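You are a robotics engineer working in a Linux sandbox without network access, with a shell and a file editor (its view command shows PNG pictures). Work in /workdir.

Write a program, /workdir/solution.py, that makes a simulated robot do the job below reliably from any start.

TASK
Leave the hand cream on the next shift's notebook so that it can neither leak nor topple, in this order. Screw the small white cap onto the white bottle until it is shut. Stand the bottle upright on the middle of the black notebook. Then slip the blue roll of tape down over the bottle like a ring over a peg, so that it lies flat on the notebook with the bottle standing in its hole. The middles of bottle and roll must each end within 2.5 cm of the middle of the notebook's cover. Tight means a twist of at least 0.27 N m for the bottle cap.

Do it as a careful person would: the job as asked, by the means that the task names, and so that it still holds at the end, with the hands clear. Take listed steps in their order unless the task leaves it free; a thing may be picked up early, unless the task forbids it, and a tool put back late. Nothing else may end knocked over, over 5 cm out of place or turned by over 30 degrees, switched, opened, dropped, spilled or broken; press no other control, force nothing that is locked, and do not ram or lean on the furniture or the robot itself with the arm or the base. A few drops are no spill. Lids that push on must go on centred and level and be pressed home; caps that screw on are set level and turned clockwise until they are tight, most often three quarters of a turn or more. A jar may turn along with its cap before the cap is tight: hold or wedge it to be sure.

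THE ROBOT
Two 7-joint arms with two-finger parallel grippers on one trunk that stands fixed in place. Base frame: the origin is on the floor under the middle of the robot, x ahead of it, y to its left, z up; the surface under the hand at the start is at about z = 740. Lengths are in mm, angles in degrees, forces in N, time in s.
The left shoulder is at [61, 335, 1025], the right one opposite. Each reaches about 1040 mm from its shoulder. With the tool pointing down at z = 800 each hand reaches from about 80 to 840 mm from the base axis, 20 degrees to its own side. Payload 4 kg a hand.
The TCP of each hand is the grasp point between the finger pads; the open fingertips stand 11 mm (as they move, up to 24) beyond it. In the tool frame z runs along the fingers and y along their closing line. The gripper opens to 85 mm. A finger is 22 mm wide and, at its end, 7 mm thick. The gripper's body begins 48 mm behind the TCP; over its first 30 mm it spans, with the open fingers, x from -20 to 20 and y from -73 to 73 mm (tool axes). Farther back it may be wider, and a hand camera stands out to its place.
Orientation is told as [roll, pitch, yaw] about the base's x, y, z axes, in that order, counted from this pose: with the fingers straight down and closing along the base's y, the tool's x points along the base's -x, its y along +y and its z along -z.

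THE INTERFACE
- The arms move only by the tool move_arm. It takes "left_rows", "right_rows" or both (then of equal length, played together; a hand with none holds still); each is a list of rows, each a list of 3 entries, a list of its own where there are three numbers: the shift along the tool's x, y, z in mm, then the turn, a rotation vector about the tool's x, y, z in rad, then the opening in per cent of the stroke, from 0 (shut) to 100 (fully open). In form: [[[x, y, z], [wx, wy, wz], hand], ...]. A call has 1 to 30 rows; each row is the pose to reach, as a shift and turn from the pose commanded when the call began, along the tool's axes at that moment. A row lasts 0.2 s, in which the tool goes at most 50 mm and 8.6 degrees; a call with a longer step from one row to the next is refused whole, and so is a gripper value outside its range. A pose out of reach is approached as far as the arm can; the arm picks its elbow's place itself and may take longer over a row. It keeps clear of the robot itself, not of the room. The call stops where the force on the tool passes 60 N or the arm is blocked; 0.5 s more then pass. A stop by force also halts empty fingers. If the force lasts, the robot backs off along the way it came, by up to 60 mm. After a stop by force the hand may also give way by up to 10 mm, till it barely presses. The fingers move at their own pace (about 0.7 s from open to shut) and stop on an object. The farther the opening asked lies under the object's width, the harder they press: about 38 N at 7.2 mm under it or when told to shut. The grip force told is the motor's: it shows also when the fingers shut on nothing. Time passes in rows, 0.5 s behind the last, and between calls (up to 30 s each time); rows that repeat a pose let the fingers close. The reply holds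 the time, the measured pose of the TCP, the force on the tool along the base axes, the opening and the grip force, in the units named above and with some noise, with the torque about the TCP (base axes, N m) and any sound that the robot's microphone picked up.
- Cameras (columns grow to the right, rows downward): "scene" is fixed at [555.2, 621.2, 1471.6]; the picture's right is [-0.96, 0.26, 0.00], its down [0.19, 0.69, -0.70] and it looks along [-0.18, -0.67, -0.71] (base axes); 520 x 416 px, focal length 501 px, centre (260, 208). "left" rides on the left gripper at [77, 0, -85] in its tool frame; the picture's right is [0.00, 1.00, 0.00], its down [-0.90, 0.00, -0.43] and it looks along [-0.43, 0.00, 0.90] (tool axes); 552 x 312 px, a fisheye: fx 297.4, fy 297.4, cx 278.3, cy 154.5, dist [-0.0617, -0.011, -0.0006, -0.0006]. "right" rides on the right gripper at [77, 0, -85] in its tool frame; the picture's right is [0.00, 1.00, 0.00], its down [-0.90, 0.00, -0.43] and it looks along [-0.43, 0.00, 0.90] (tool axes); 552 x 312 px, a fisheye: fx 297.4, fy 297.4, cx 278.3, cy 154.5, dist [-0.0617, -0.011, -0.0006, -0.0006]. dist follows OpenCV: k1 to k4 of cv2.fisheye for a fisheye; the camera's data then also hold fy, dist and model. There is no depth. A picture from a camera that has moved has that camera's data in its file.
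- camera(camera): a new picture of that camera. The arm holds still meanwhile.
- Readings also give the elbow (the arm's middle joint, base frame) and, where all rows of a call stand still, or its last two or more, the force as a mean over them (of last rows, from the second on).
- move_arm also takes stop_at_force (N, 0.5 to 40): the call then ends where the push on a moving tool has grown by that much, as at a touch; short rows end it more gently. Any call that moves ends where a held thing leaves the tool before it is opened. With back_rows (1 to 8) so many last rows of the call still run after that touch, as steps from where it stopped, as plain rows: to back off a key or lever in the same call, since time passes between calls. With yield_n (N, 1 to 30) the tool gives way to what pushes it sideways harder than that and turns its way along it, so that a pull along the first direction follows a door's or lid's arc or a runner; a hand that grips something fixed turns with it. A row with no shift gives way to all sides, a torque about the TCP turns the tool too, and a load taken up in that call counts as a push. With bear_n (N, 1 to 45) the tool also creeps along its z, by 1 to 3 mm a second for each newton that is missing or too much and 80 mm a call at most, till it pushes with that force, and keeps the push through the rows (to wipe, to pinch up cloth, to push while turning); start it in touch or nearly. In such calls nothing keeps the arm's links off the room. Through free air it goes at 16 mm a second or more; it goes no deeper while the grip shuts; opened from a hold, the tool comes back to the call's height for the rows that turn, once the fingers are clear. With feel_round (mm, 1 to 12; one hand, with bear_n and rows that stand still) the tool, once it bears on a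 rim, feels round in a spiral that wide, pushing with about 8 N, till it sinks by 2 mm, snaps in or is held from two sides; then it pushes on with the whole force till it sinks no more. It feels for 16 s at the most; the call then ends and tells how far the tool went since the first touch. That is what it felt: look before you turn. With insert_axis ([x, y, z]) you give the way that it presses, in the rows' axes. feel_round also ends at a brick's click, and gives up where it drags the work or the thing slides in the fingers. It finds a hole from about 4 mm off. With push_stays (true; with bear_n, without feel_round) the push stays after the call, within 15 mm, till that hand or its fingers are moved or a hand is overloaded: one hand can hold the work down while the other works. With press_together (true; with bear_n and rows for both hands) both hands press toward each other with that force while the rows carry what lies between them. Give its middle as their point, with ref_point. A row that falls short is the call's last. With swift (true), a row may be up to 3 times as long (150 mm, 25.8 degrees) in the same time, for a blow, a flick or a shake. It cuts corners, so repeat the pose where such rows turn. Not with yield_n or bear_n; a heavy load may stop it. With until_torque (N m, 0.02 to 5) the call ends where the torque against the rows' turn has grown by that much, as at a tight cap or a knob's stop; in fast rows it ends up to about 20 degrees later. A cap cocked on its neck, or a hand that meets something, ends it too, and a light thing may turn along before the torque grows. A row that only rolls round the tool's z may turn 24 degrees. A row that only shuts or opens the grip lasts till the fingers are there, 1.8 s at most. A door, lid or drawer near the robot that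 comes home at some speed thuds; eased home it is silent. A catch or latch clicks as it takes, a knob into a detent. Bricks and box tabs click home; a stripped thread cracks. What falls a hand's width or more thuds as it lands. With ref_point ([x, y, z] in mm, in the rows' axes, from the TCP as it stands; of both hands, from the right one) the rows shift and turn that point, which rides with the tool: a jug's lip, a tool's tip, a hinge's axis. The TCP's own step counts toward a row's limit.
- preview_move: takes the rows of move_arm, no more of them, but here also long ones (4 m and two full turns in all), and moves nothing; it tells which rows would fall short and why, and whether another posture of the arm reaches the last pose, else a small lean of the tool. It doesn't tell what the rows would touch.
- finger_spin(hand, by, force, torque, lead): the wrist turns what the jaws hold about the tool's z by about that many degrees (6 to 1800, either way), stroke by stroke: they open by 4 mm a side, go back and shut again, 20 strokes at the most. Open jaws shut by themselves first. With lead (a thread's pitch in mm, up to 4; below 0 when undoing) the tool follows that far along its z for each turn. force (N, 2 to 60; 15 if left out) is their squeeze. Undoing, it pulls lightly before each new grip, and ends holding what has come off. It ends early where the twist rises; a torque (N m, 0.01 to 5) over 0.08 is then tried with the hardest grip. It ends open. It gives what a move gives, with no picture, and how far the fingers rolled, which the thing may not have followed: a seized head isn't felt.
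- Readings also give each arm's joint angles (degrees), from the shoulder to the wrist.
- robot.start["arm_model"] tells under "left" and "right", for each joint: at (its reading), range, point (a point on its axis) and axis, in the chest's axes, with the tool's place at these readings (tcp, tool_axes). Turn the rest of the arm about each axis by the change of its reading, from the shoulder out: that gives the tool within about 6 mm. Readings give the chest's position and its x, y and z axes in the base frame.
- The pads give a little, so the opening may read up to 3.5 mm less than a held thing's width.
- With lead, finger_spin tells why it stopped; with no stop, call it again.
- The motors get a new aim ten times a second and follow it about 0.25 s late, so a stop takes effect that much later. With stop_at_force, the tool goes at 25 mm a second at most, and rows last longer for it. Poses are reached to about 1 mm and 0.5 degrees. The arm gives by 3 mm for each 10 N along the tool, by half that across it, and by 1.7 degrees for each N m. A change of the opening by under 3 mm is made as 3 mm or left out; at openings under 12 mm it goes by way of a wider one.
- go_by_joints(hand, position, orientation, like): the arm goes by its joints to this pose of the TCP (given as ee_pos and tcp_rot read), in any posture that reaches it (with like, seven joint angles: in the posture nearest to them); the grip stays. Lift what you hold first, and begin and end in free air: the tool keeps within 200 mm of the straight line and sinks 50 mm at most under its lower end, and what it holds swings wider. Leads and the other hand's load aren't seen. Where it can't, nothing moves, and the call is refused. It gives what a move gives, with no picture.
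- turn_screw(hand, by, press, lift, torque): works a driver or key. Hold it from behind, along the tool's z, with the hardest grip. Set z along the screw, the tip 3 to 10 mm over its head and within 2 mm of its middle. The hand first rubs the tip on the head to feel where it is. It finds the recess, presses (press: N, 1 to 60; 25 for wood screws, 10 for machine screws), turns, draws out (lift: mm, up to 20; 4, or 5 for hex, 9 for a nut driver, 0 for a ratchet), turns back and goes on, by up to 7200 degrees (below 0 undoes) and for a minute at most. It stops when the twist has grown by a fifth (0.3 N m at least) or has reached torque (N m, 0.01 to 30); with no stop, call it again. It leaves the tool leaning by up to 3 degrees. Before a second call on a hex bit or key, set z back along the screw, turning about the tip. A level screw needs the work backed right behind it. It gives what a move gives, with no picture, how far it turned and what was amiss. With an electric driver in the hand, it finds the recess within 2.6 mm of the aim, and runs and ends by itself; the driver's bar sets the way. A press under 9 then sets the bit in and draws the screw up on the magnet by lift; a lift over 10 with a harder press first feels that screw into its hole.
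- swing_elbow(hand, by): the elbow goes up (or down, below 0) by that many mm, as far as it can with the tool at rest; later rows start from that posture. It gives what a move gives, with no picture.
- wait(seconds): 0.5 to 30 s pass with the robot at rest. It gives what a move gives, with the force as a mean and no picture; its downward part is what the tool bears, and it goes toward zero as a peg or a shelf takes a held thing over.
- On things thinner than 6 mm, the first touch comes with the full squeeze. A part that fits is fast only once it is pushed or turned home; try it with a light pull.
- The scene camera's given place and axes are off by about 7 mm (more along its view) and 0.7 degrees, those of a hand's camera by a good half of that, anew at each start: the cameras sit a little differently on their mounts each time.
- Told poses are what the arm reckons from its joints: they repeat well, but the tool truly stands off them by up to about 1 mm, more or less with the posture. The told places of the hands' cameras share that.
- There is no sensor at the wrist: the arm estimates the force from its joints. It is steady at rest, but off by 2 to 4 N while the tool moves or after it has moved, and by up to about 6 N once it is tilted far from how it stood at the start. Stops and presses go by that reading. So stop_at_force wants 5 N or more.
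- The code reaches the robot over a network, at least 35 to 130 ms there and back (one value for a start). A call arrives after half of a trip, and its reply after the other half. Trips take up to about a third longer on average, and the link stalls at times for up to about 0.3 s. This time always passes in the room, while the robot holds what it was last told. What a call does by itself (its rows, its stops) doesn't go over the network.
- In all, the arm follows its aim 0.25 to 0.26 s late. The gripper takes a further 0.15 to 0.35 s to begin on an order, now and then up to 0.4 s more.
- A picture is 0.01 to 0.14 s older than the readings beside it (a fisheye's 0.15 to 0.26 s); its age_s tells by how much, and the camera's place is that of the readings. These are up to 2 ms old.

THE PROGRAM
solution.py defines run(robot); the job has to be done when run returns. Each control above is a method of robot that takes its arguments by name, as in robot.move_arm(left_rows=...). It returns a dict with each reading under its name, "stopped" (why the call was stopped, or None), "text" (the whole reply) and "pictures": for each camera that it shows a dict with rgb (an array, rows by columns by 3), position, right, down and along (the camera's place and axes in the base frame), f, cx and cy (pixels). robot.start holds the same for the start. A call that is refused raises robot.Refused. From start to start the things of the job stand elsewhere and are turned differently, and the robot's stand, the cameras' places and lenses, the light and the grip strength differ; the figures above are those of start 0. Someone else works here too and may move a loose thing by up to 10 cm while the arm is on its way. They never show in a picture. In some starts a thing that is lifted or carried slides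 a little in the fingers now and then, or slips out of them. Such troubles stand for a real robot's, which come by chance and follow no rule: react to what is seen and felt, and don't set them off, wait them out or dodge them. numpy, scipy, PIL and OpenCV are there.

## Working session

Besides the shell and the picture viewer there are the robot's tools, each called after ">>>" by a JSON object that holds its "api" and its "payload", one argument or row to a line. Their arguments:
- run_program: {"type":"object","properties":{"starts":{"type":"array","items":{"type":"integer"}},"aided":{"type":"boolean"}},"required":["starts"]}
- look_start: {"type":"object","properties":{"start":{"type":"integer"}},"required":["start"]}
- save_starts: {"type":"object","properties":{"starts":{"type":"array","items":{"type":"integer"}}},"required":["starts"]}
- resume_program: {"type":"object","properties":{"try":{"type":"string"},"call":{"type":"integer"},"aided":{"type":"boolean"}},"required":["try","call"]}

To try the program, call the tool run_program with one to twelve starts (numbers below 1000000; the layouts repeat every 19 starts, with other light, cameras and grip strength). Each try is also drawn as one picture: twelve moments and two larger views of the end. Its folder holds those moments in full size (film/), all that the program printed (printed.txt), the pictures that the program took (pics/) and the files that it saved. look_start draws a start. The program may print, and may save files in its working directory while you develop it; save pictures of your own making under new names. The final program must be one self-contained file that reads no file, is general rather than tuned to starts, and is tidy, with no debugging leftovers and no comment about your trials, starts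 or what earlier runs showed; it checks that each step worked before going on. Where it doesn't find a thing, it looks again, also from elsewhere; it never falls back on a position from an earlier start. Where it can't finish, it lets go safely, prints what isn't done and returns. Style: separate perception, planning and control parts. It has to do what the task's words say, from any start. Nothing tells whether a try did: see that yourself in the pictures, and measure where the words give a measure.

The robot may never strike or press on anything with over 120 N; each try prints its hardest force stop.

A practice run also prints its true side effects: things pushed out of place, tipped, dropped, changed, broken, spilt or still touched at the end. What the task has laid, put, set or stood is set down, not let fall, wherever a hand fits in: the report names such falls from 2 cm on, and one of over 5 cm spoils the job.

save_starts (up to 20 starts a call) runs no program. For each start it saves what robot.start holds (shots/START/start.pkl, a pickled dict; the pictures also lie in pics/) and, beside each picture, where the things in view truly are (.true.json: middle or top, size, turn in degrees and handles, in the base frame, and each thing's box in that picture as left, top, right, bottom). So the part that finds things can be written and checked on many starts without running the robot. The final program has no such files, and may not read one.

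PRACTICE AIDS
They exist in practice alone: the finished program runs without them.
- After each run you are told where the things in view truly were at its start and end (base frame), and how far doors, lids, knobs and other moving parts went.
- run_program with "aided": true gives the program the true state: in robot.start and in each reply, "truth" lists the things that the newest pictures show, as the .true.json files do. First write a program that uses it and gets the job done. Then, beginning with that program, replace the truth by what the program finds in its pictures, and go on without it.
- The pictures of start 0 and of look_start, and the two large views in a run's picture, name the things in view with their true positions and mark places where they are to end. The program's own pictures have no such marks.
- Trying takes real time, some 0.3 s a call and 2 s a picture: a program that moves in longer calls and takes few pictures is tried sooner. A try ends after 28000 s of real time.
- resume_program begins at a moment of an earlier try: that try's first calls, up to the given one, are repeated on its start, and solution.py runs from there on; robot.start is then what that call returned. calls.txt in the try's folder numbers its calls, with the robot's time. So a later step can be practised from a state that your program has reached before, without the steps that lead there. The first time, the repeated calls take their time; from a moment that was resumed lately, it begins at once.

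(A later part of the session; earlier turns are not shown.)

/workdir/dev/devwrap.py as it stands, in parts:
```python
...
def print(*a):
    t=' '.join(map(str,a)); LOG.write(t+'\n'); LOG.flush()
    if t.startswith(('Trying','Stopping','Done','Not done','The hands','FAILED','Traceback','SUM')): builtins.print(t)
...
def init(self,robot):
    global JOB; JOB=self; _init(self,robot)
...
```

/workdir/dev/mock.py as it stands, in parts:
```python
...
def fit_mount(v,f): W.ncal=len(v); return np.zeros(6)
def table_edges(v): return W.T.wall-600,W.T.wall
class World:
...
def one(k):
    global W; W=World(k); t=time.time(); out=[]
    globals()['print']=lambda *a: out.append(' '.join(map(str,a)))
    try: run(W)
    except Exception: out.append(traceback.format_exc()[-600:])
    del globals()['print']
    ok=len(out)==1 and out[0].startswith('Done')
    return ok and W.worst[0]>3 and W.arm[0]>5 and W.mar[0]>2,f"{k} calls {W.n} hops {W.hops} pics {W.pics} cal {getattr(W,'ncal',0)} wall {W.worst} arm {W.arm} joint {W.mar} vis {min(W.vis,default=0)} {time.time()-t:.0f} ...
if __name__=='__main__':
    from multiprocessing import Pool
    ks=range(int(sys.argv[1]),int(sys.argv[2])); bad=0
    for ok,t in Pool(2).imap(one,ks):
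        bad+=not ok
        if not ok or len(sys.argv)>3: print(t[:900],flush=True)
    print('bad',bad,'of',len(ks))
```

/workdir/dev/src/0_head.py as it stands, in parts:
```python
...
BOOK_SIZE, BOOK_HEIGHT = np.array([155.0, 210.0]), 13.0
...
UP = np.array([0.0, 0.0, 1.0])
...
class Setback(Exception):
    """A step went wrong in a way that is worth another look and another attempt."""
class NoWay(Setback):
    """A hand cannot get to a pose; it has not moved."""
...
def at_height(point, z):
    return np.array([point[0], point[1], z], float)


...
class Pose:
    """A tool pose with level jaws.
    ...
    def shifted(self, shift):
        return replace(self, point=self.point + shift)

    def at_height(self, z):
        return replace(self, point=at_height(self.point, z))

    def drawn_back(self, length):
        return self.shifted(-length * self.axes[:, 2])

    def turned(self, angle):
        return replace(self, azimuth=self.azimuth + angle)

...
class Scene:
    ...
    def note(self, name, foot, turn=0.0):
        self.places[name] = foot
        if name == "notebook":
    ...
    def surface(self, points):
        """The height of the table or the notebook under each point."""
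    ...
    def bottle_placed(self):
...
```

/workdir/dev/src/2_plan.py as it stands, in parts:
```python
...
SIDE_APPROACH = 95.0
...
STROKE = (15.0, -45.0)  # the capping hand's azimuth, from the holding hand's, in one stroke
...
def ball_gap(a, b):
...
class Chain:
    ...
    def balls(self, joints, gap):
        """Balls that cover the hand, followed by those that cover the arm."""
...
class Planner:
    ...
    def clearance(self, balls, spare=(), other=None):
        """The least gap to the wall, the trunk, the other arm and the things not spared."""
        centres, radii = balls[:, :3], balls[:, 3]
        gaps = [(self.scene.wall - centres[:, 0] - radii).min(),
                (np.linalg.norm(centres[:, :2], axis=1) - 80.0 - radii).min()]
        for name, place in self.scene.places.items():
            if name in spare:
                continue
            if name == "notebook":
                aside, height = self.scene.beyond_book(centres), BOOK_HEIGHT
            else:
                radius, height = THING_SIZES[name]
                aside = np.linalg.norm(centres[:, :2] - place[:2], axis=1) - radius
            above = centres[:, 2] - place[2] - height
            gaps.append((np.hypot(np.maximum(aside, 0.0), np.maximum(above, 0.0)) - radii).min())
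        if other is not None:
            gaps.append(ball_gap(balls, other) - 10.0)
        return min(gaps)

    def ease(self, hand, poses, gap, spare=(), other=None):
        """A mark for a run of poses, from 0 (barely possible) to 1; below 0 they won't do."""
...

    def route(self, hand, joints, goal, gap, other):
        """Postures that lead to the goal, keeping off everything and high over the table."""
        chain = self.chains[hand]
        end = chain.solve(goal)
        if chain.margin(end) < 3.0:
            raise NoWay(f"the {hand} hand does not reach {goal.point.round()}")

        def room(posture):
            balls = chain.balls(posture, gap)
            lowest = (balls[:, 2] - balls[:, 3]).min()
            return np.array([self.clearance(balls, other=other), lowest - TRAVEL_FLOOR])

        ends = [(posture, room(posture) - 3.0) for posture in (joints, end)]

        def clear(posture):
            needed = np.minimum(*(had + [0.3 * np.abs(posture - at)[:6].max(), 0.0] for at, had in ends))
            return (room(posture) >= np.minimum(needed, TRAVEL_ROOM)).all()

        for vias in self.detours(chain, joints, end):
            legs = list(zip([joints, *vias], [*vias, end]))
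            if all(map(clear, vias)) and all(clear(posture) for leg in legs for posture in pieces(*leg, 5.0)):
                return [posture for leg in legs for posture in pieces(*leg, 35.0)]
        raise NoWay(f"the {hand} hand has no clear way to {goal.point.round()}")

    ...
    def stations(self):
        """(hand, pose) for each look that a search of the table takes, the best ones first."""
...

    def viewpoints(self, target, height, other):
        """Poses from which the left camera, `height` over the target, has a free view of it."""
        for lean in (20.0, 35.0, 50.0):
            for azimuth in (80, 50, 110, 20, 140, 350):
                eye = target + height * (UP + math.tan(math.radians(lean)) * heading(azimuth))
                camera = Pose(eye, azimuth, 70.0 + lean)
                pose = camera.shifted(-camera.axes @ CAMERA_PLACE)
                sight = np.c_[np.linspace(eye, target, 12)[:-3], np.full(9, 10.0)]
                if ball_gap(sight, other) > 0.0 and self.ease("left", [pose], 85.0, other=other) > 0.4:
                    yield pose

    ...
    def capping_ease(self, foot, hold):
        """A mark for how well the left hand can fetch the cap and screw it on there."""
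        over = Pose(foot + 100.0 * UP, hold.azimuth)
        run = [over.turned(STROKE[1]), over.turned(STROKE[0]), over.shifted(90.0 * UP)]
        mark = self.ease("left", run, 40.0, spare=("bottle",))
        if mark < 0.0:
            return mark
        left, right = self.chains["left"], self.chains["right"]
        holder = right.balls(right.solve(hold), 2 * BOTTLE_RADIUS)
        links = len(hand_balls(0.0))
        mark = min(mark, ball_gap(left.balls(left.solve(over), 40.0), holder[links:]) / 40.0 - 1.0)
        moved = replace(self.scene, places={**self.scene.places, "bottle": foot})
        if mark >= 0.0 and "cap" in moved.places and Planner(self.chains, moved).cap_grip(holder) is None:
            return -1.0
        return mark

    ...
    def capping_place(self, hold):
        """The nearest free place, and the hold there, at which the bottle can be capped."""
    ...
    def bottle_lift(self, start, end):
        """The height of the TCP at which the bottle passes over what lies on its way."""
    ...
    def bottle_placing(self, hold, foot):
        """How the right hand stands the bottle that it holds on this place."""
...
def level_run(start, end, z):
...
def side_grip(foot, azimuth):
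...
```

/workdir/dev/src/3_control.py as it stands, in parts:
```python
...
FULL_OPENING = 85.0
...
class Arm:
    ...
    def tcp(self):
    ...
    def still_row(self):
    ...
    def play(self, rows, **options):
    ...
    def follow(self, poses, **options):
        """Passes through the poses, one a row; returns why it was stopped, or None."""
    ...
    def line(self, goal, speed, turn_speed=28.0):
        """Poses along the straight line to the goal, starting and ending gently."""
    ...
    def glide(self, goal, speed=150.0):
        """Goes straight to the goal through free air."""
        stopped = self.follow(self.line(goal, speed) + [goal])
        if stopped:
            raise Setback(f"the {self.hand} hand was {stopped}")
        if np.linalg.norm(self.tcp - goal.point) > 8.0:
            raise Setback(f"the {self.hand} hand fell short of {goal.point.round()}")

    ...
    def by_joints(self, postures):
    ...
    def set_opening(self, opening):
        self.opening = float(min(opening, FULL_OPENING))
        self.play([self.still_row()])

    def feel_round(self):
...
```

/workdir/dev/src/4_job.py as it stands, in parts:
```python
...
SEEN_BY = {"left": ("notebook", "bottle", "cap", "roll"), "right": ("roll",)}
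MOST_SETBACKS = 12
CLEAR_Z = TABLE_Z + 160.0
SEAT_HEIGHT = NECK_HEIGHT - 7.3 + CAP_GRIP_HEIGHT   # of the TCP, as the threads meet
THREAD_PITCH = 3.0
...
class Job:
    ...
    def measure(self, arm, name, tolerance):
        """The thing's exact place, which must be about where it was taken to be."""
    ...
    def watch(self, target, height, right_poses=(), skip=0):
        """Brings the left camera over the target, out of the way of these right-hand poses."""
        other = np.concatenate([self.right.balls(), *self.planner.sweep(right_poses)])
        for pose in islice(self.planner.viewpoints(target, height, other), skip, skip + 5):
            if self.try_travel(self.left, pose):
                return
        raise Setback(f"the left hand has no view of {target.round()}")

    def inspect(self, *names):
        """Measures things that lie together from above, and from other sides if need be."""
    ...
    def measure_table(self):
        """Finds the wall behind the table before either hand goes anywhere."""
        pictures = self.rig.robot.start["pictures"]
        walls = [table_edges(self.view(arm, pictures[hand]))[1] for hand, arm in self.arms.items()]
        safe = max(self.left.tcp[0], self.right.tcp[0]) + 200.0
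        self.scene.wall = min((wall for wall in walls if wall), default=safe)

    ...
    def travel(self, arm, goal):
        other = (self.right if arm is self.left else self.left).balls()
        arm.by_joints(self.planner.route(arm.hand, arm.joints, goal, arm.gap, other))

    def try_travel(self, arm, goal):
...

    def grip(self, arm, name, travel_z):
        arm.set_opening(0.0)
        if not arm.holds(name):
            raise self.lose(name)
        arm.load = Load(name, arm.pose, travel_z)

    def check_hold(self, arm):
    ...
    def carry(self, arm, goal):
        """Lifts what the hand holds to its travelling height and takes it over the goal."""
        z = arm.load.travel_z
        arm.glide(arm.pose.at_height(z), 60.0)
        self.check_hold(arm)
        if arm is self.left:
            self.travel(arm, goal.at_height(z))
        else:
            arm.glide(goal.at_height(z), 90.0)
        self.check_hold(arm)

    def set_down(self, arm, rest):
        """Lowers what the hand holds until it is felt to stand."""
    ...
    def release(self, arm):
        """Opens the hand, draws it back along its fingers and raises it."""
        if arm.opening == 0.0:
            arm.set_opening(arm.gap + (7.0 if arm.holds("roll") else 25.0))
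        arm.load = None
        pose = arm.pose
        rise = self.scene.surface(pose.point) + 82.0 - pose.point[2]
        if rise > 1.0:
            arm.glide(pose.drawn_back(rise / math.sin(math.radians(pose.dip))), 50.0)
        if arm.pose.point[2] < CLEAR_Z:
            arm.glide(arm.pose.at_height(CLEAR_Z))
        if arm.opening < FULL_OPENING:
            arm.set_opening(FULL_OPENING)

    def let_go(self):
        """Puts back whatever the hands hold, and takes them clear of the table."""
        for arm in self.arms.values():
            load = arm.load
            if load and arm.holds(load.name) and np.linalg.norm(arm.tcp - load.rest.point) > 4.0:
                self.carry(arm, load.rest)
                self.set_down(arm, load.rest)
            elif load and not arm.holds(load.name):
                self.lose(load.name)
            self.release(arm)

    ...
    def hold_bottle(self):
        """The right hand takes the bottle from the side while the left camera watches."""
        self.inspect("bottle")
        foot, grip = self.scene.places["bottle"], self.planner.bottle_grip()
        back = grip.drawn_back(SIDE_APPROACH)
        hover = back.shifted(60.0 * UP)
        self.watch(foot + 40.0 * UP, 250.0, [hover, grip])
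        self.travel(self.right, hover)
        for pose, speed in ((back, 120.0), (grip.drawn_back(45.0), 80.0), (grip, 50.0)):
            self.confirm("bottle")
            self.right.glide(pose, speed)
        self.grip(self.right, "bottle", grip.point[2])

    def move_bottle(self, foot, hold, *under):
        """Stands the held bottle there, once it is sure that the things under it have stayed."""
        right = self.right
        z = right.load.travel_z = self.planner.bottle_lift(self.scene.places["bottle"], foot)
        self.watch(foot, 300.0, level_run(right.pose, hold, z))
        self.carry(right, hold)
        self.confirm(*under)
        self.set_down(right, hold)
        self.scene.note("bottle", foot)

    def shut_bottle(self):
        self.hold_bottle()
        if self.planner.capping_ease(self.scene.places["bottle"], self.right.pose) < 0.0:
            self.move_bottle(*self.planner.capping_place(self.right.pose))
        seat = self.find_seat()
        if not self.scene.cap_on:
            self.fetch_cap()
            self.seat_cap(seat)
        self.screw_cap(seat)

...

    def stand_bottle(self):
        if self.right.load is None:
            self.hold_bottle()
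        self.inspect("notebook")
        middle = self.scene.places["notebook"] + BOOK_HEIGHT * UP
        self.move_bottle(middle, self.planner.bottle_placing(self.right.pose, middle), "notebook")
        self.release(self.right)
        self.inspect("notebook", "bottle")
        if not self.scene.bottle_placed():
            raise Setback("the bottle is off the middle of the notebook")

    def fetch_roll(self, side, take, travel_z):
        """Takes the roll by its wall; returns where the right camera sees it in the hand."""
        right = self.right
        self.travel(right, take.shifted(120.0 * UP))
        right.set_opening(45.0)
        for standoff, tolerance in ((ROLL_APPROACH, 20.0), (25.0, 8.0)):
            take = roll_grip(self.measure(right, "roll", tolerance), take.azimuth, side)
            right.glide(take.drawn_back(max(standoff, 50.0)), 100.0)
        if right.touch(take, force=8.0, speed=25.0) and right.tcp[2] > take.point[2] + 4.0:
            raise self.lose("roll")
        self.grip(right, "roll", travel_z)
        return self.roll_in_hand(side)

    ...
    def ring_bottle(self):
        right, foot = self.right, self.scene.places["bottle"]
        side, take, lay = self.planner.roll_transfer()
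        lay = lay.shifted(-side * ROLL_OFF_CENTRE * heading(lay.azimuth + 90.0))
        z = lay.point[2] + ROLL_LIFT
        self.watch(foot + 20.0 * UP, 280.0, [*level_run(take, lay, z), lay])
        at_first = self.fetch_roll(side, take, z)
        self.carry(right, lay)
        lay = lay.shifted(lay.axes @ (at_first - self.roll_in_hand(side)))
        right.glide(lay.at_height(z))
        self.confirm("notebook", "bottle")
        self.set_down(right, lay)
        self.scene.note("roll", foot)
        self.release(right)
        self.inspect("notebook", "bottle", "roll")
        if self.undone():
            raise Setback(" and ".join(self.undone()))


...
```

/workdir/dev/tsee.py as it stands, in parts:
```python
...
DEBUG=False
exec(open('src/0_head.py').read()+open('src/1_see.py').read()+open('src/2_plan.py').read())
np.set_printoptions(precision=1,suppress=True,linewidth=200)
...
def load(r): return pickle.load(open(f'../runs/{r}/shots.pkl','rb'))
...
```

```bash
cd /workdir/dev; export OMP_NUM_THREADS=1 OPENBLAS_NUM_THREADS=1; time python mock.py 0 247 | cut -c1-520
```

```text
7 calls 274 hops 104 pics 70 cal 3 wall (5, 'shut_bottle>screw_cap') arm (20, 'stand_bottle>inspect>watch>try_travel>travel') joint (14, 'stand_bottle>hold_bottle>inspect>watch>try_travel>travel') vis (np.float64(1.0), 'bottle') 5s {'bottle': array([722., 257.]), 'notebook': array([541., -43.]), 'roll': array([ 701., -358.]), 'cap': array([560., 320.])} Trying again: the left hand has no view of [541. -43. 753.]. | Stopping: there were too many setbacks. | Not done: the bottle does not stand on the middle of the no
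8 calls 135 hops 34 pics 24 cal 3 wall (2, 'ring_bottle>release') arm (47, 'ring_bottle>inspect>watch>try_travel>travel') joint (14, 'shut_bottle>screw_cap') vis (np.float64(0.71), 'notebook') 2s 
9 calls 275 hops 105 pics 72 cal 3 wall (35, 'search>try_travel>travel') arm (0, 'let_go>release') joint (12, 'search>try_travel>travel') vis (np.float64(1.0), 'bottle') 4s {'bottle': array([459., 190.]), 'notebook': array([ 483., -123.]), 'roll': array([ 643., -383.]), 'cap': array([510., 270.])} Trying again: the left hand has no view of [ 483. -123.  753.]. | Stopping: there were too many setbacks. | Not done: the bottle does not stand on the middle of the notebook; the roll does not lie round the bottle.
13 calls 240 hops 70 pics 70 cal 3 wall (27, 'search>try_travel>travel') arm (37, 'shut_bottle>seat_cap>carry>travel') joint (21, 'search>try_travel>travel') vis (np.float64(1.0), 'bottle') 4s {'bottle': array([635., 149.]), 'notebook': array([646., -21.]), 'roll': array([ 459., -341.]), 'cap': array([510., 320.])} Trying again: the left hand has no view of [646. -21. 760.]. | Stopping: there were too many setbacks. | Not done: the bottle does not stand on the middle of the notebook; the roll does not lie round the
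15 calls 290 hops 120 pics 70 cal 3 wall (77, 'search>try_travel>travel') arm (38, 'stand_bottle>hold_bottle>inspect>watch>try_travel>travel') joint (13, 'search>try_travel>travel') vis (np.float64(1.0), 'bottle') 4s {'bottle': array([369., 365.]), 'notebook': array([461., -15.]), 'roll': array([ 525., -410.]), 'cap': array([560., 320.])} Trying again: the left hand has no view of [461. -15. 753.]. | Stopping: there were too many setbacks. | Not done: the bottle does not stand on the middle of the notebook; the rol
16 calls 277 hops 107 pics 71 cal 3 wall (76, 'search>try_travel>travel') arm (-12, 'let_go>release') joint (12, 'search>try_travel>travel') vis (np.float64(1.0), 'bottle') 4s {'bottle': array([547., 223.]), 'notebook': array([550., -72.]), 'roll': array([ 428., -436.]), 'cap': array([510., 320.])} Trying again: the left hand has no view of [550. -72. 753.]. | Stopping: there were too many setbacks. | Not done: the bottle does not stand on the middle of the notebook; the roll does not lie round the bottle.
17 calls 263 hops 93 pics 71 cal 3 wall (87, 'search>try_travel>travel') arm (49, 'stand_bottle>inspect>watch>try_travel>travel') joint (20, 'search>try_travel>travel') vis (np.float64(1.0), 'bottle') 5s {'bottle': array([555., 148.]), 'notebook': array([650., -17.]), 'roll': array([ 682., -333.]), 'cap': array([560., 320.])} Trying again: the left hand has no view of [650. -17. 753.]. | Stopping: there were too many setbacks. | Not done: the bottle does not stand on the middle of the notebook; the roll does not li
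18 calls 270 hops 96 pics 85 cal 3 wall (33, 'search>try_travel>travel') arm (27, 'shut_bottle>seat_cap>carry>travel') joint (12, 'let_go>release') vis (np.float64(1.0), 'bottle') 3s {'bottle': array([210.,  80.]), 'notebook': array([428.,  49.]), 'roll': array([ 573., -358.]), 'cap': array([510., 220.])} Trying again: the left hand has no view of [428.  49. 753.]. | Trying again: the left hand has no view of [428.  49. 760.]. | Stopping: there were too many setbacks. | Not done: the bottle does not stand on the mi
26 calls 270 hops 100 pics 70 cal 3 wall (5, 'shut_bottle>screw_cap') arm (20, 'stand_bottle>inspect>watch>try_travel>travel') joint (14, 'stand_bottle>hold_bottle>inspect>watch>try_travel>travel') vis (np.float64(1.0), 'bottle') 5s {'bottle': array([722., 257.]), 'notebook': array([541., -43.]), 'roll': array([ 701., -358.]), 'cap': array([623., 349.])} Trying again: the left hand has no view of [541. -43. 753.]. | Stopping: there were too many setbacks. | Not done: the bottle does not stand on the middle of the n
27 calls 135 hops 34 pics 24 cal 3 wall (2, 'ring_bottle>release') arm (47, 'ring_bottle>inspect>watch>try_travel>travel') joint (14, 'shut_bottle>screw_cap') vis (np.float64(0.71), 'notebook') 1s 
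28 calls 269 hops 95 pics 84 cal 3 wall (35, 'search>try_travel>travel') arm (0, 'let_go>release') joint (12, 'search>try_travel>travel') vis (np.float64(1.0), 'bottle') 5s {'bottle': array([459., 190.]), 'notebook': array([ 483., -123.]), 'roll': array([ 643., -383.]), 'cap': array([519., 175.])} Trying again: the left hand has no view of [ 483. -123.  753.]. | Stopping: there were too many setbacks. | Not done: the bottle does not stand on the middle of the notebook; the roll does not lie round the bottle.
30 calls 160 hops 51 pics 29 cal 3 wall (30, 'shut_bottle>hold_bottle>travel') arm (12, 'shut_bottle>fetch_cap') joint (11, 'search>try_travel>travel') vis (np.float64(0.83), 'notebook') 2s {'bottle': array([583., 300.]), 'notebook': array([329., -18.]), 'roll': array([ 515., -425.]), 'cap': array([527., 138.])} Trying again: the left hand has no view of [329. -18. 753.]. | Done: the cap is tight, the bottle stands 0 mm and the roll lies 7 mm from the notebook's middle.
32 calls 240 hops 70 pics 70 cal 3 wall (27, 'search>try_travel>travel') arm (42, 'stand_bottle>inspect>watch>try_travel>travel') joint (21, 'search>try_travel>travel') vis (np.float64(1.0), 'bottle') 4s {'bottle': array([635., 149.]), 'notebook': array([646., -21.]), 'roll': array([ 459., -341.]), 'cap': array([451., 378.])} Trying again: the left hand has no view of [646. -21. 760.]. | Stopping: there were too many setbacks. | Not done: the bottle does not stand on the middle of the notebook; the roll does not li
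33 calls 269 hops 95 pics 71 cal 3 wall (34, 'search>try_travel>travel') arm (-26, 'let_go>release') joint (13, 'search>try_travel>travel') vis (np.float64(1.0), 'bottle') 5s {'bottle': array([624., 337.]), 'notebook': array([395., -10.]), 'roll': array([ 471., -274.]), 'cap': array([579., 275.])} Trying again: the left hand has no view of [395. -10. 753.]. | Stopping: there were too many setbacks. | Not done: the bottle does not stand on the middle of the notebook; the roll does not lie round the bottle.
34 calls 288 hops 118 pics 70 cal 3 wall (77, 'search>try_travel>travel') arm (28, 'shut_bottle>seat_cap>carry>travel') joint (13, 'search>try_travel>travel') vis (np.float64(1.0), 'bottle') 4s {'bottle': array([369., 365.]), 'notebook': array([461., -15.]), 'roll': array([ 525., -410.]), 'cap': array([564., 415.])} Trying again: the left hand has no view of [461. -15. 753.]. | Stopping: there were too many setbacks. | Not done: the bottle does not stand on the middle of the notebook; the roll does not lie round th
35 calls 275 hops 105 pics 71 cal 3 wall (76, 'search>try_travel>travel') arm (-12, 'let_go>release') joint (12, 'search>try_travel>travel') vis (np.float64(1.0), 'bottle') 4s {'bottle': array([547., 223.]), 'notebook': array([550., -72.]), 'roll': array([ 428., -436.]), 'cap': array([582., 289.])} Trying again: the left hand has no view of [550. -72. 753.]. | Stopping: there were too many setbacks. | Not done: the bottle does not stand on the middle of the notebook; the roll does not lie round the bottle.
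36 calls 263 hops 93 pics 71 cal 3 wall (87, 'search>try_travel>travel') arm (46, 'shut_bottle>seat_cap>carry>travel') joint (20, 'search>try_travel>travel') vis (np.float64(1.0), 'bottle') 5s {'bottle': array([555., 148.]), 'notebook': array([650., -17.]), 'roll': array([ 682., -333.]), 'cap': array([620., 273.])} Trying again: the left hand has no view of [650. -17. 753.]. | Stopping: there were too many setbacks. | Not done: the bottle does not stand on the middle of the notebook; the roll does not lie round the
37 calls 272 hops 98 pics 85 cal 3 wall (33, 'search>try_travel>travel') arm (23, 'shut_bottle>seat_cap>carry>travel') joint (12, 'let_go>release') vis (np.float64(1.0), 'bottle') 3s {'bottle': array([210.,  80.]), 'notebook': array([428.,  49.]), 'roll': array([ 573., -358.]), 'cap': array([588., 256.])} Trying again: the left hand has no view of [428.  49. 753.]. | Trying again: the left hand has no view of [428.  49. 760.]. | Stopping: there were too many setbacks. | Not done: the bottle does not stand on the mi
38 calls 298 hops 124 pics 73 cal 3 wall (25, 'search>try_travel>travel') arm (8, 'let_go>release') joint (12, 'search>try_travel>travel') vis (np.float64(1.0), 'bottle') 6s {'bottle': array([334.,  25.]), 'notebook': array([ 633., -200.]), 'roll': array([ 345., -479.]), 'cap': array([510., 270.])} Trying again: the left hand has no view of [ 633. -200.  753.]. | Stopping: there were too many setbacks. | Not done: the bottle does not stand on the middle of the notebook; the roll does not lie round the bottle.
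43 calls 274 hops 104 pics 71 cal 3 wall (74, 'search>try_travel>travel') arm (-27, 'let_go>release') joint (12, 'search>try_travel>travel') vis (np.float64(1.0), 'bottle') 5s {'bottle': array([594., 236.]), 'notebook': array([ 517., -212.]), 'roll': array([ 282., -300.]), 'cap': array([510., 270.])} Trying again: the left hand has no view of [ 517. -212.  753.]. | Stopping: there were too many setbacks. | Not done: the bottle does not stand on the middle of the notebook; the roll does not lie round the bottle.
45 calls 293 hops 123 pics 71 cal 3 wall (5, 'shut_bottle>screw_cap') arm (-21, 'let_go>release') joint (18, 'stand_bottle>inspect>watch>try_travel>travel') vis (np.float64(1.0), 'bottle') 5s {'bottle': array([722., 257.]), 'notebook': array([ 548., -124.]), 'roll': array([ 701., -358.]), 'cap': array([560., 320.])} Trying again: the left hand has no view of [ 548. -124.  753.]. | Stopping: there were too many setbacks. | Not done: the bottle does not stand on the middle of the notebook; the roll does not lie round
47 calls 273 hops 103 pics 71 cal 3 wall (35, 'search>try_travel>travel') arm (15, 'let_go>release') joint (11, 'stand_bottle>hold_bottle>inspect>watch>try_travel>travel') vis (np.float64(1.0), 'bottle') 4s {'bottle': array([459., 190.]), 'notebook': array([ 395., -103.]), 'roll': array([ 643., -383.]), 'cap': array([510., 270.])} Trying again: the left hand has no view of [ 395. -103.  753.]. | Stopping: there were too many setbacks. | Not done: the bottle does not stand on the middle of the notebook; the roll doe
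48 calls 152 hops 40 pics 30 cal 3 wall (29, 'search>try_travel>travel') arm (20, 'stand_bottle>inspect>watch>try_travel>travel') joint (12, 'let_go>release') vis (np.float64(0.98), 'notebook') 2s {'bottle': array([288., 132.]), 'notebook': array([ 544., -224.]), 'roll': array([ 333., -299.]), 'cap': array([510., 220.])} Trying again: the left hand has no view of [ 544. -224.  753.]. | Done: the cap is tight, the bottle stands 0 mm and the roll lies 7 mm from the notebook's middle.
50 calls 309 hops 139 pics 70 cal 3 wall (59, 'search>try_travel>travel') arm (13, 'shut_bottle>fetch_cap') joint (13, 'search>try_travel>travel') vis (np.float64(1.0), 'bottle') 4s {'bottle': array([467., 354.]), 'notebook': array([477., -26.]), 'roll': array([ 674., -350.]), 'cap': array([510., 270.])} Trying again: the left hand has no view of [477. -26. 753.]. | Stopping: there were too many setbacks. | Not done: the bottle does not stand on the middle of the notebook; the roll does not lie round the bottle.
51 calls 240 hops 70 pics 71 cal 3 wall (21, 'stand_bottle>inspect>watch>try_travel>travel') arm (37, 'shut_bottle>seat_cap>carry>travel') joint (21, 'search>try_travel>travel') vis (np.float64(1.0), 'bottle') 5s {'bottle': array([635., 149.]), 'notebook': array([ 639., -104.]), 'roll': array([ 459., -341.]), 'cap': array([510., 320.])} Trying again: the left hand has no view of [ 639. -104.  753.]. | Stopping: there were too many setbacks. | Not done: the bottle does not stand on the middle of the notebook; the ro
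53 calls 301 hops 131 pics 70 cal 3 wall (77, 'search>try_travel>travel') arm (-4, 'let_go>release') joint (13, 'search>try_travel>travel') vis (np.float64(1.0), 'bottle') 4s {'bottle': array([369., 365.]), 'notebook': array([418.,  62.]), 'roll': array([ 525., -410.]), 'cap': array([560., 320.])} Trying again: the left hand has no view of [418.  62. 753.]. | Stopping: there were too many setbacks. | Not done: the bottle does not stand on the middle of the notebook; the roll does not lie round the bottle.
54 calls 289 hops 119 pics 71 cal 3 wall (29, 'stand_bottle>hold_bottle>inspect>watch>try_travel>travel') arm (24, 'let_go>release') joint (12, 'search>try_travel>travel') vis (np.float64(1.0), 'bottle') 5s {'bottle': array([547., 223.]), 'notebook': array([621., -33.]), 'roll': array([ 428., -436.]), 'cap': array([510., 320.])} Trying again: the left hand has no view of [621. -33. 753.]. | Stopping: there were too many setbacks. | Not done: the bottle does not stand on the middle of the notebook; the roll does not
55 calls 284 hops 114 pics 82 cal 3 wall (87, 'search>try_travel>travel') arm (28, 'stand_bottle>hold_bottle>inspect>watch>try_travel>travel') joint (20, 'search>try_travel>travel') vis (np.float64(1.0), 'bottle') 4s {'bottle': array([555., 148.]), 'notebook': array([581., -14.]), 'roll': array([ 682., -333.]), 'cap': array([560., 320.])} Trying again: the left hand has no view of [581. -14. 753.]. | Stopping: there were too many setbacks. | Not done: the bottle does not stand on the middle of the notebook; the rol
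64 calls 278 hops 108 pics 71 cal 3 wall (5, 'shut_bottle>screw_cap') arm (20, 'stand_bottle>inspect>watch>try_travel>travel') joint (12, 'search>try_travel>travel') vis (np.float64(1.0), 'bottle') 5s {'bottle': array([722., 257.]), 'notebook': array([541., -43.]), 'roll': array([ 747., -415.]), 'cap': array([560., 320.])} Trying again: the left hand has no view of [541. -43. 753.]. | Stopping: there were too many setbacks. | Not done: the bottle does not stand on the middle of the notebook; the roll does not lie r
65 calls 134 hops 34 pics 24 cal 3 wall (2, 'ring_bottle>release') arm (47, 'ring_bottle>inspect>watch>try_travel>travel') joint (14, 'shut_bottle>screw_cap') vis (np.float64(0.71), 'notebook') 2s 
66 calls 274 hops 104 pics 71 cal 3 wall (35, 'search>try_travel>travel') arm (0, 'let_go>release') joint (21, 'search>try_travel>travel') vis (np.float64(1.0), 'bottle') 4s {'bottle': array([459., 190.]), 'notebook': array([ 483., -123.]), 'roll': array([ 559., -368.]), 'cap': array([510., 270.])} Trying again: the left hand has no view of [ 483. -123.  753.]. | Stopping: there were too many setbacks. | Not done: the bottle does not stand on the middle of the notebook; the roll does not lie round the bottle.
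< truncated lines 32-87 >
... the roll does not lie round the bottle.
184 calls 238 hops 68 pics 70 cal 3 wall (27, 'search>try_travel>travel') arm (40, 'shut_bottle>seat_cap>carry>travel') joint (21, 'search>try_travel>travel') vis (np.float64(1.0), 'bottle') 4s {'bottle': array([635., 149.]), 'notebook': array([646., -21.]), 'roll': array([ 459., -341.]), 'cap': array([571., 263.])} Trying again: the left hand has no view of [646. -21. 760.]. | Stopping: there were too many setbacks. | Not done: the bottle does not stand on the middle of the notebook; the roll does not lie round th
185 calls 234 hops 64 pics 58 cal 3 wall (34, 'search>try_travel>travel') arm (26, 'shut_bottle>fetch_cap') joint (13, 'search>try_travel>travel') vis (np.float64(1.0), 'bottle') 3s {'bottle': array([624., 337.]), 'notebook': array([395., -10.]), 'roll': array([ 471., -274.]), 'cap': array([458., 382.])} Trying again: the left hand has no view of [395. -10. 760.]. | Stopping: there were too many setbacks. | Not done: the bottle does not stand on the middle of the notebook; the roll does not lie round the bottle.
186 calls 292 hops 122 pics 70 cal 3 wall (77, 'search>try_travel>travel') arm (38, 'shut_bottle>seat_cap>carry>travel') joint (13, 'search>try_travel>travel') vis (np.float64(1.0), 'bottle') 4s {'bottle': array([369., 365.]), 'notebook': array([461., -15.]), 'roll': array([ 525., -410.]), 'cap': array([619., 259.])} Trying again: the left hand has no view of [461. -15. 753.]. | Stopping: there were too many setbacks. | Not done: the bottle does not stand on the middle of the notebook; the roll does not lie round t
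187 calls 275 hops 105 pics 71 cal 3 wall (76, 'search>try_travel>travel') arm (-12, 'let_go>release') joint (12, 'search>try_travel>travel') vis (np.float64(1.0), 'bottle') 4s {'bottle': array([547., 223.]), 'notebook': array([550., -72.]), 'roll': array([ 428., -436.]), 'cap': array([436., 318.])} Trying again: the left hand has no view of [550. -72. 753.]. | Stopping: there were too many setbacks. | Not done: the bottle does not stand on the middle of the notebook; the roll does not lie round the bottle.
188 calls 263 hops 93 pics 71 cal 3 wall (87, 'search>try_travel>travel') arm (41, 'shut_bottle>seat_cap>carry>travel') joint (20, 'search>try_travel>travel') vis (np.float64(1.0), 'bottle') 4s {'bottle': array([555., 148.]), 'notebook': array([650., -17.]), 'roll': array([ 682., -333.]), 'cap': array([606., 244.])} Trying again: the left hand has no view of [650. -17. 753.]. | Stopping: there were too many setbacks. | Not done: the bottle does not stand on the middle of the notebook; the roll does not lie round th
191 calls 291 hops 117 pics 72 cal 3 wall (99,) arm (25, 'let_go>release') joint (8, 'let_go>release') vis (np.float64(1.0), 'bottle') 6s {'bottle': array([309., 143.]), 'notebook': array([ 620., -250.]), 'roll': array([ 363., -224.]), 'cap': array([560., 220.])} Trying again: the left hand has no view of [ 620. -250.  753.]. | Stopping: there were too many setbacks. | Not done: the bottle does not stand on the middle of the notebook; the roll does not lie round the bottle.
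193 calls 286 hops 116 pics 72 cal 3 wall (82, 'search>try_travel>travel') arm (6, 'let_go>release') joint (11, 'search>try_travel>travel') vis (np.float64(1.0), 'bottle') 5s {'bottle': array([462., 147.]), 'notebook': array([ 556., -163.]), 'roll': array([ 452., -526.]), 'cap': array([510., 220.])} Trying again: the left hand has no view of [ 556. -163.  753.]. | Stopping: there were too many setbacks. | Not done: the bottle does not stand on the middle of the notebook; the roll does not lie round the bottle.
197 calls 292 hops 122 pics 71 cal 3 wall (5, 'shut_bottle>screw_cap') arm (-8, 'let_go>release') joint (18, 'stand_bottle>inspect>watch>try_travel>travel') vis (np.float64(1.0), 'bottle') 6s {'bottle': array([722., 257.]), 'notebook': array([ 569., -130.]), 'roll': array([ 701., -358.]), 'cap': array([560., 320.])} Trying again: the left hand has no view of [ 569. -130.  753.]. | Stopping: there were too many setbacks. | Not done: the bottle does not stand on the middle of the notebook; the roll does not lie round
199 calls 297 hops 127 pics 72 cal 3 wall (35, 'search>try_travel>travel') arm (-19, 'let_go>release') joint (12, 'search>try_travel>travel') vis (np.float64(1.0), 'bottle') 4s {'bottle': array([459., 190.]), 'notebook': array([558., -84.]), 'roll': array([ 643., -383.]), 'cap': array([510., 270.])} Trying again: the left hand has no view of [558. -84. 753.]. | Stopping: there were too many setbacks. | Not done: the bottle does not stand on the middle of the notebook; the roll does not lie round the bottle.
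203 calls 228 hops 58 pics 59 cal 3 wall (27, 'search>try_travel>travel') arm (33, 'let_go>release') joint (21, 'search>try_travel>travel') vis (np.float64(1.0), 'bottle') 3s {'bottle': array([635., 149.]), 'notebook': array([576., -85.]), 'roll': array([ 459., -341.]), 'cap': array([510., 320.])} Trying again: the left hand has no view of [576. -85. 760.]. | Stopping: there were too many setbacks. | Not done: the bottle does not stand on the middle of the notebook; the roll does not lie round the bottle.
205 calls 279 hops 109 pics 70 cal 3 wall (77, 'search>try_travel>travel') arm (39, 'stand_bottle>inspect>watch>try_travel>travel') joint (13, 'search>try_travel>travel') vis (np.float64(1.0), 'bottle') 4s {'bottle': array([369., 365.]), 'notebook': array([492., -77.]), 'roll': array([ 525., -410.]), 'cap': array([560., 320.])} Trying again: the left hand has no view of [492. -77. 753.]. | Stopping: there were too many setbacks. | Not done: the bottle does not stand on the middle of the notebook; the roll does not 
206 calls 288 hops 118 pics 71 cal 3 wall (63, 'stand_bottle>inspect>watch>try_travel>travel') arm (39, 'shut_bottle>seat_cap>carry>travel') joint (12, 'search>try_travel>travel') vis (np.float64(1.0), 'bottle') 5s {'bottle': array([547., 223.]), 'notebook': array([626., -73.]), 'roll': array([ 428., -436.]), 'cap': array([510., 320.])} Trying again: the left hand has no view of [626. -73. 753.]. | Stopping: there were too many setbacks. | Not done: the bottle does not stand on the middle of the notebook; the roll 
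207 calls 273 hops 103 pics 71 cal 3 wall (87, 'search>try_travel>travel') arm (17, 'let_go>release') joint (20, 'search>try_travel>travel') vis (np.float64(1.0), 'bottle') 6s {'bottle': array([555., 148.]), 'notebook': array([681., -94.]), 'roll': array([ 682., -333.]), 'cap': array([560., 320.])} Trying again: the left hand has no view of [681. -94. 753.]. | Stopping: there were too many setbacks. | Not done: the bottle does not stand on the middle of the notebook; the roll does not lie round the bottle.
216 calls 274 hops 104 pics 70 cal 3 wall (5, 'shut_bottle>screw_cap') arm (20, 'stand_bottle>inspect>watch>try_travel>travel') joint (14, 'stand_bottle>hold_bottle>inspect>watch>try_travel>travel') vis (np.float64(1.0), 'bottle') 6s {'bottle': array([722., 257.]), 'notebook': array([541., -43.]), 'roll': array([ 648., -286.]), 'cap': array([560., 320.])} Trying again: the left hand has no view of [541. -43. 753.]. | Stopping: there were too many setbacks. | Not done: the bottle does not stand on the middle of the 
217 calls 135 hops 34 pics 24 cal 3 wall (2, 'ring_bottle>release') arm (47, 'ring_bottle>inspect>watch>try_travel>travel') joint (14, 'shut_bottle>screw_cap') vis (np.float64(0.71), 'notebook') 1s 
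218 calls 275 hops 105 pics 72 cal 3 wall (35, 'search>try_travel>travel') arm (0, 'let_go>release') joint (12, 'search>try_travel>travel') vis (np.float64(1.0), 'bottle') 5s {'bottle': array([459., 190.]), 'notebook': array([ 483., -123.]), 'roll': array([ 668., -463.]), 'cap': array([510., 270.])} Trying again: the left hand has no view of [ 483. -123.  753.]. | Stopping: there were too many setbacks. | Not done: the bottle does not stand on the middle of the notebook; the roll does not lie round the bottle.
222 calls 240 hops 70 pics 70 cal 3 wall (27, 'search>try_travel>travel') arm (37, 'shut_bottle>seat_cap>carry>travel') joint (21, 'search>try_travel>travel') vis (np.float64(1.0), 'bottle') 4s {'bottle': array([635., 149.]), 'notebook': array([646., -21.]), 'roll': array([ 444., -428.]), 'cap': array([510., 320.])} Trying again: the left hand has no view of [646. -21. 760.]. | Stopping: there were too many setbacks. | Not done: the bottle does not stand on the middle of the notebook; the roll does not lie round th
224 calls 291 hops 121 pics 71 cal 3 wall (77, 'search>try_travel>travel') arm (38, 'stand_bottle>hold_bottle>inspect>watch>try_travel>travel') joint (12, 'search>try_travel>travel') vis (np.float64(1.0), 'bottle') 4s {'bottle': array([369., 365.]), 'notebook': array([461., -15.]), 'roll': array([ 472., -456.]), 'cap': array([560., 320.])} Trying again: the left hand has no view of [461. -15. 753.]. | Stopping: there were too many setbacks. | Not done: the bottle does not stand on the middle of the notebook; the ro
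225 calls 277 hops 107 pics 71 cal 3 wall (76, 'search>try_travel>travel') arm (-12, 'let_go>release') joint (12, 'search>try_travel>travel') vis (np.float64(1.0), 'bottle') 4s {'bottle': array([547., 223.]), 'notebook': array([550., -72.]), 'roll': array([ 505., -437.]), 'cap': array([510., 320.])} Trying again: the left hand has no view of [550. -72. 753.]. | Stopping: there were too many setbacks. | Not done: the bottle does not stand on the middle of the notebook; the roll does not lie round the bottle.
226 calls 264 hops 94 pics 72 cal 3 wall (87, 'search>try_travel>travel') arm (49, 'stand_bottle>inspect>watch>try_travel>travel') joint (12, 'search>try_travel>travel') vis (np.float64(1.0), 'bottle') 5s {'bottle': array([555., 148.]), 'notebook': array([650., -17.]), 'roll': array([ 610., -392.]), 'cap': array([560., 320.])} Trying again: the left hand has no view of [650. -17. 753.]. | Stopping: there were too many setbacks. | Not done: the bottle does not stand on the middle of the notebook; the roll does not l
227 calls 270 hops 96 pics 85 cal 3 wall (33, 'search>try_travel>travel') arm (27, 'shut_bottle>seat_cap>carry>travel') joint (12, 'let_go>release') vis (np.float64(1.0), 'bottle') 3s {'bottle': array([210.,  80.]), 'notebook': array([428.,  49.]), 'roll': array([ 610., -287.]), 'cap': array([510., 220.])} Trying again: the left hand has no view of [428.  49. 753.]. | Trying again: the left hand has no view of [428.  49. 760.]. | Stopping: there were too many setbacks. | Not done: the bottle does not stand on the m
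235 calls 284 hops 110 pics 71 cal 3 wall (11, 'shut_bottle>hold_bottle>inspect>watch>try_travel>travel') arm (-10, 'let_go>release') joint (17, 'stand_bottle>hold_bottle>inspect>watch>try_travel>travel') vis (np.float64(1.0), 'bottle') 4s {'bottle': array([779., 282.]), 'notebook': array([541., -43.]), 'roll': array([ 701., -358.]), 'cap': array([560., 320.])} Trying again: the left hand has no view of [541. -43. 753.]. | Stopping: there were too many setbacks. | Not done: the bottle does not stand on the middle o
236 calls 134 hops 33 pics 24 cal 3 wall (2, 'ring_bottle>release') arm (47, 'ring_bottle>inspect>watch>try_travel>travel') joint (18, 'search>try_travel>travel') vis (np.float64(0.71), 'notebook') 1s 
237 calls 263 hops 93 pics 72 cal 3 wall (35, 'search>try_travel>travel') arm (51, 'shut_bottle>seat_cap>carry>travel') joint (12, 'search>try_travel>travel') vis (np.float64(1.0), 'bottle') 3s {'bottle': array([500., 108.]), 'notebook': array([ 483., -123.]), 'roll': array([ 643., -383.]), 'cap': array([510., 270.])} Trying again: the left hand has no view of [ 483. -123.  760.]. | Stopping: there were too many setbacks. | Not done: the bottle does not stand on the middle of the notebook; the roll does not lie rou
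240 calls 294 hops 124 pics 70 cal 3 wall (59, 'search>try_travel>travel') arm (19, 'shut_bottle>fetch_cap') joint (13, 'search>try_travel>travel') vis (np.float64(1.0), 'bottle') 4s {'bottle': array([471., 414.]), 'notebook': array([566.,   2.]), 'roll': array([ 674., -350.]), 'cap': array([510., 270.])} Trying again: the left hand has no view of [566.   2. 753.]. | Stopping: there were too many setbacks. | Not done: the bottle does not stand on the middle of the notebook; the roll does not lie round the bottle.
241 calls 250 hops 80 pics 70 cal 3 wall (27, 'search>try_travel>travel') arm (0, 'let_go>release') joint (21, 'search>try_travel>travel') vis (np.float64(1.0), 'bottle') 5s {'bottle': array([648., 225.]), 'notebook': array([646., -21.]), 'roll': array([ 459., -341.]), 'cap': array([510., 320.])} Trying again: the left hand has no view of [646. -21. 753.]. | Stopping: there were too many setbacks. | Not done: the bottle does not stand on the middle of the notebook; the roll does not lie round the bottle.
243 calls 263 hops 93 pics 82 cal 3 wall (77, 'search>try_travel>travel') arm (28, 'shut_bottle>seat_cap>carry>travel') joint (13, 'search>try_travel>travel') vis (np.float64(1.0), 'bottle') 3s {'bottle': array([412., 280.]), 'notebook': array([461., -15.]), 'roll': array([ 525., -410.]), 'cap': array([560., 320.])} Trying again: the left hand has no view of [461. -15. 760.]. | Stopping: there were too many setbacks. | Not done: the bottle does not stand on the middle of the notebook; the roll does not lie round th
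244 calls 296 hops 126 pics 71 cal 3 wall (76, 'search>try_travel>travel') arm (16, 'let_go>release') joint (12, 'search>try_travel>travel') vis (np.float64(1.0), 'bottle') 4s {'bottle': array([492., 249.]), 'notebook': array([550., -72.]), 'roll': array([ 428., -436.]), 'cap': array([510., 320.])} Trying again: the left hand has no view of [550. -72. 753.]. | Stopping: there were too many setbacks. | Not done: the bottle does not stand on the middle of the notebook; the roll does not lie round the bottle.
245 calls 252 hops 82 pics 71 cal 3 wall (87, 'search>try_travel>travel') arm (41, 'shut_bottle>seat_cap>carry>travel') joint (20, 'search>try_travel>travel') vis (np.float64(1.0), 'bottle') 5s {'bottle': array([614., 200.]), 'notebook': array([650., -17.]), 'roll': array([ 682., -333.]), 'cap': array([560., 320.])} Trying again: the left hand has no view of [650. -17. 753.]. | Stopping: there were too many setbacks. | Not done: the bottle does not stand on the middle of the notebook; the roll does not lie round th
246 calls 269 hops 95 pics 84 cal 3 wall (33, 'search>try_travel>travel') arm (27, 'shut_bottle>hold_bottle') joint (12, 'let_go>release') vis (np.float64(1.0), 'bottle') 3s {'bottle': array([225.,   9.]), 'notebook': array([428.,  49.]), 'roll': array([ 573., -358.]), 'cap': array([510., 220.])} Trying again: the left hand has no view of [428.  49. 753.]. | Trying again: the left hand has no view of [428.  49. 760.]. | Stopping: there were too many setbacks. | Not done: the bottle does not stand on the middle of t
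bad 117 of 247
real	5m47.347s
user	10m57.244s
sys	0m0.651s
```

```bash
cd /workdir/dev; python - <<'EOF'
s=open('src/4_job.py').read()
i,j=s.index('    def move_bottle('),s.index('    def shut_bottle(')
s=s[:i]+'''    def carry_bottle(self, foot, hold):
        self.right.load.travel_z = self.planner.bottle_lift(self.scene.places["bottle"], foot)
        self.carry(self.right, hold)

'''+s[j:]
s=s.replace('''            self.move_bottle(*self.planner.capping_place(self.right.pose))
''','''            foot, hold = self.planner.capping_place(self.right.pose)
            self.carry_bottle(foot, hold)
            self.set_down(self.right, hold)
            self.scene.note("bottle", foot)
''')
i,j=s.index('    def stand_bottle('),s.index('    def fetch_roll(')
s=s[:i]+'''    def stand_bottle(self):
        right = self.right
        if right.load is None:
            self.hold_bottle()
        middle = self.scene.places["notebook"] + BOOK_HEIGHT * UP
        hold = self.planner.bottle_placing(right.pose, middle)
        self.carry_bottle(middle, hold)
        self.watch(middle + 30.0 * UP, 260.0, [hold.drawn_back(SIDE_APPROACH).at_height(CLEAR_Z)])
        middle = self.measure(self.left, "notebook", 25.0) + BOOK_HEIGHT * UP
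        hold = side_grip(middle, hold.azimuth)
        self.carry(right, hold)
        self.set_down(right, hold)
        self.scene.note("bottle", middle)
        self.release(right)
        self.withdraw()
        self.inspect("notebook", "bottle")
        if not self.scene.bottle_placed():
            raise Setback("the bottle is off the middle of the notebook")

'''+s[j:]
s=s.replace('''        self.release(right)
        self.inspect("notebook", "bottle", "roll")''','''        self.release(right)
        self.withdraw()
        self.inspect("notebook", "bottle", "roll")''')
s=s.replace('''    def grip(self, arm, name, travel_z):''','''    def make_way(self, right_poses):
        """Takes the left hand aside if it is near these poses of the right one."""
        sweep = np.concatenate([self.right.balls(), *self.planner.sweep(right_poses)])
        if ball_gap(self.left.balls(), sweep) < 15.0 and not any(
                self.try_travel(self.left, pose) for pose in self.planner.parkings(sweep)):
            raise Setback("the left hand cannot get out of the way")

    def withdraw(self):
        """Takes the right hand back to its own side of the table."""
        rests = (pose for hand, pose in self.planner.stations() if hand == "right")
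        if not any(self.try_travel(self.right, pose) for pose in rests):
            raise Setback("the right hand cannot withdraw")

    def grip(self, arm, name, travel_z):''')
s=s.replace('''        z = arm.load.travel_z
        arm.glide(arm.pose.at_height(z), 60.0)
        self.check_hold(arm)
        if arm is self.left:
            self.travel(arm, goal.at_height(z))
        else:
            arm.glide(goal.at_height(z), 90.0)
''','''        z = arm.load.travel_z
        if arm is self.right:
            self.make_way(level_run(arm.pose, goal, z))
        arm.glide(arm.pose.at_height(z), 60.0)
        self.check_hold(arm)
        if arm is self.right:
            arm.glide(goal.at_height(z), 90.0)
        else:
            self.travel(arm, goal.at_height(z))
''')
i,j=s.index('        pose = arm.pose\n        rise ='),s.index('    def let_go(')
s=s[:i]+'''        rise = max(self.scene.surface(arm.tcp) + 82.0 - arm.tcp[2], 0.0)
        back = arm.pose.drawn_back(rise / math.sin(math.radians(arm.pose.dip)))
        clear = back.at_height(max(back.point[2], CLEAR_Z))
        if arm is self.right:
            self.make_way([back, clear])
        arm.glide(back, 50.0)
        arm.glide(clear)
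        if arm is self.left:
            arm.set_opening(FULL_OPENING)

'''+s[j:]
s=s.replace('''        self.travel(self.right, hover)
        for pose, speed''','''        self.travel(self.right, hover)
        self.right.set_opening(FULL_OPENING)
        for pose, speed''')
s=s.replace('''        self.inspect("bottle")
        foot, grip''','''        self.withdraw()
        self.inspect("bottle")
        foot, grip''')
s=s.replace('''        for pose in islice(self.planner.viewpoints(target, height, other), skip, skip + 5):
            if self.try_travel(self.left, pose):
                return
        raise Setback(f"the left hand has no view of {target.round()}")''','''        poses = islice(self.planner.viewpoints(target, height, other), skip, skip + 5)
        if not any(self.try_travel(self.left, pose) for pose in poses):
            raise Setback(f"the left hand has no view of {target.round()}")''')
s=s.replace("self.scene.wall = min((wall for wall in walls if wall), default=safe)","self.scene.wall = min((wall for wall in walls if wall), default=safe) - WALL_MARGIN")
s=s.replace("MOST_SETBACKS = 12\n","MOST_SETBACKS = 12\nWALL_MARGIN = 10.0\n")
open('src/4_job.py','w').write(s)

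s=open('src/3_control.py').read()
s=s.replace('''        stopped = self.follow(self.line(goal, speed) + [goal])
''','''        if np.allclose(goal.point, self.aim_point, atol=0.3) and np.allclose(goal.axes, self.aim_axes, atol=0.01):
            return
        stopped = self.follow(self.line(goal, speed) + [goal])
''')
s=s.replace('''        self.opening = float(min(opening, FULL_OPENING))
        self.play([self.still_row()])
''','''        if opening != self.opening:
            self.opening = float(min(opening, FULL_OPENING))
            self.play([self.still_row()])
''')
open('src/3_control.py','w').write(s)

s=open('src/2_plan.py').read()
s=s.replace('''    def viewpoints(self, target, height, other):
        """Poses from which the left camera, `height` over the target, has a free view of it."""
        for lean in (20.0, 35.0, 50.0):
            for azimuth in (80, 50, 110, 20, 140, 350):
                eye = target + height * (UP''','''    def parkings(self, other):
        """Poses in which the left hand can wait, clear of these balls."""
        for y in np.arange(200.0, 700.0, 90.0):
            pose = Pose(np.array([self.scene.wall - 340.0, y, 1020.0]), 80.0)
            if self.ease("left", [pose], 85.0, other=other) >= 1.0:
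                yield pose

    def viewpoints(self, target, height, other):
        """Poses from which the left camera, about `height` over the target, has a free view of it."""
        for lean, rise in ((20, 0), (35, 0), (30, 80), (45, 0), (25, 160), (42, 100), (55, 0)):
            for azimuth in (80, 50, 110, 20, 140, 350):
                eye = target + (height + rise) * (UP''')
s=s.replace('''        ends = [(posture, room(posture) - 3.0) for posture in (joints, end)]
''','''        if room(end)[0] < 0.0:
            raise NoWay(f"the {hand} hand has no room at {goal.point.round()}")
        ends = [(posture, room(posture) - 3.0) for posture in (joints, end)]
''')
s=s.replace('''        run = [over.turned(STROKE[1]), over.turned(STROKE[0]), over.shifted(90.0 * UP)]
        mark = self.ease("left", run, 40.0, spare=("bottle",))
''','''        run = [over.turned(turn) for turn in np.linspace(*STROKE, 4)]
        mark = min(self.ease("left", run, 40.0, ("bottle",)),
                   self.ease("left", [pose.shifted(60.0 * UP) for pose in run], 85.0, ("bottle",)))
''')
s=s.replace('''            if name in spare:
                continue
''','''            if name in spare:
                continue
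''')
open('src/2_plan.py','w').write(s)
s=open('src/4_job.py').read()
s=s.replace('''        arm.by_joints(self.planner.route(arm.hand, arm.joints, goal, arm.gap, other))''','''        spare = [arm.load.name] if arm.load else []
        arm.by_joints(self.planner.route(arm.hand, arm.joints, goal, arm.gap, spare, other))''')
open('src/4_job.py','w').write(s)
s=open('src/2_plan.py').read()
s=s.replace('def route(self, hand, joints, goal, gap, other):','def route(self, hand, joints, goal, gap, spare, other):').replace('np.array([self.clearance(balls, other=other), lowest','np.array([self.clearance(balls, spare, other), lowest')
open('src/2_plan.py','w').write(s)
s=open('mock.py').read()
s=s.replace("def table_edges(v): return W.T.wall-600,W.T.wall","def table_edges(v): return W.T.wall-600,W.T.wall+4")
i,j=s.index('    return ok and W.worst'),s.index("if __name__")
s=s[:i]+'''    bad=[f"{n} {v}" for n,v,l in(('wall',W.worst,6),('arm',W.arm,6),('joint',W.mar,3),('vis',min(W.vis,default=(1,)),.5)) if v[0]<l]
    return ok and not bad,f"{k} n{W.n} {' '.join(bad)} "+('' if ok else ' | '.join(dict.fromkeys(o.replace('Trying again: ','').replace('the ','')[-200:] for o in out if not o.startswith(('Not done','Stopping: there were')))))[:260]+(' '+' '.join(f"{n[0]}{p[0]:.0f},{p[1]:.0f}" for n,p in W.init.items()))
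'''+s[j:]
s=s.replace("ks=range(int(sys.argv[1]),int(sys.argv[2])); bad=0","ks=range(int(sys.argv[1]),int(sys.argv[2])) if len(sys.argv)>2 else eval(sys.argv[1]); bad=0")
s=s.replace("if not ok or len(sys.argv)>3: print(t[:900],flush=True)","if (not ok and bad<=14) or len(sys.argv)>3: print(t[:400],flush=True)")
open('mock.py','w').write(s)
EOF
export OMP_NUM_THREADS=1 OPENBLAS_NUM_THREADS=1; time python mock.py 0 38
```

```text
bad 0 of 38
real	0m24.654s
user	0m45.911s
sys	0m0.209s
```

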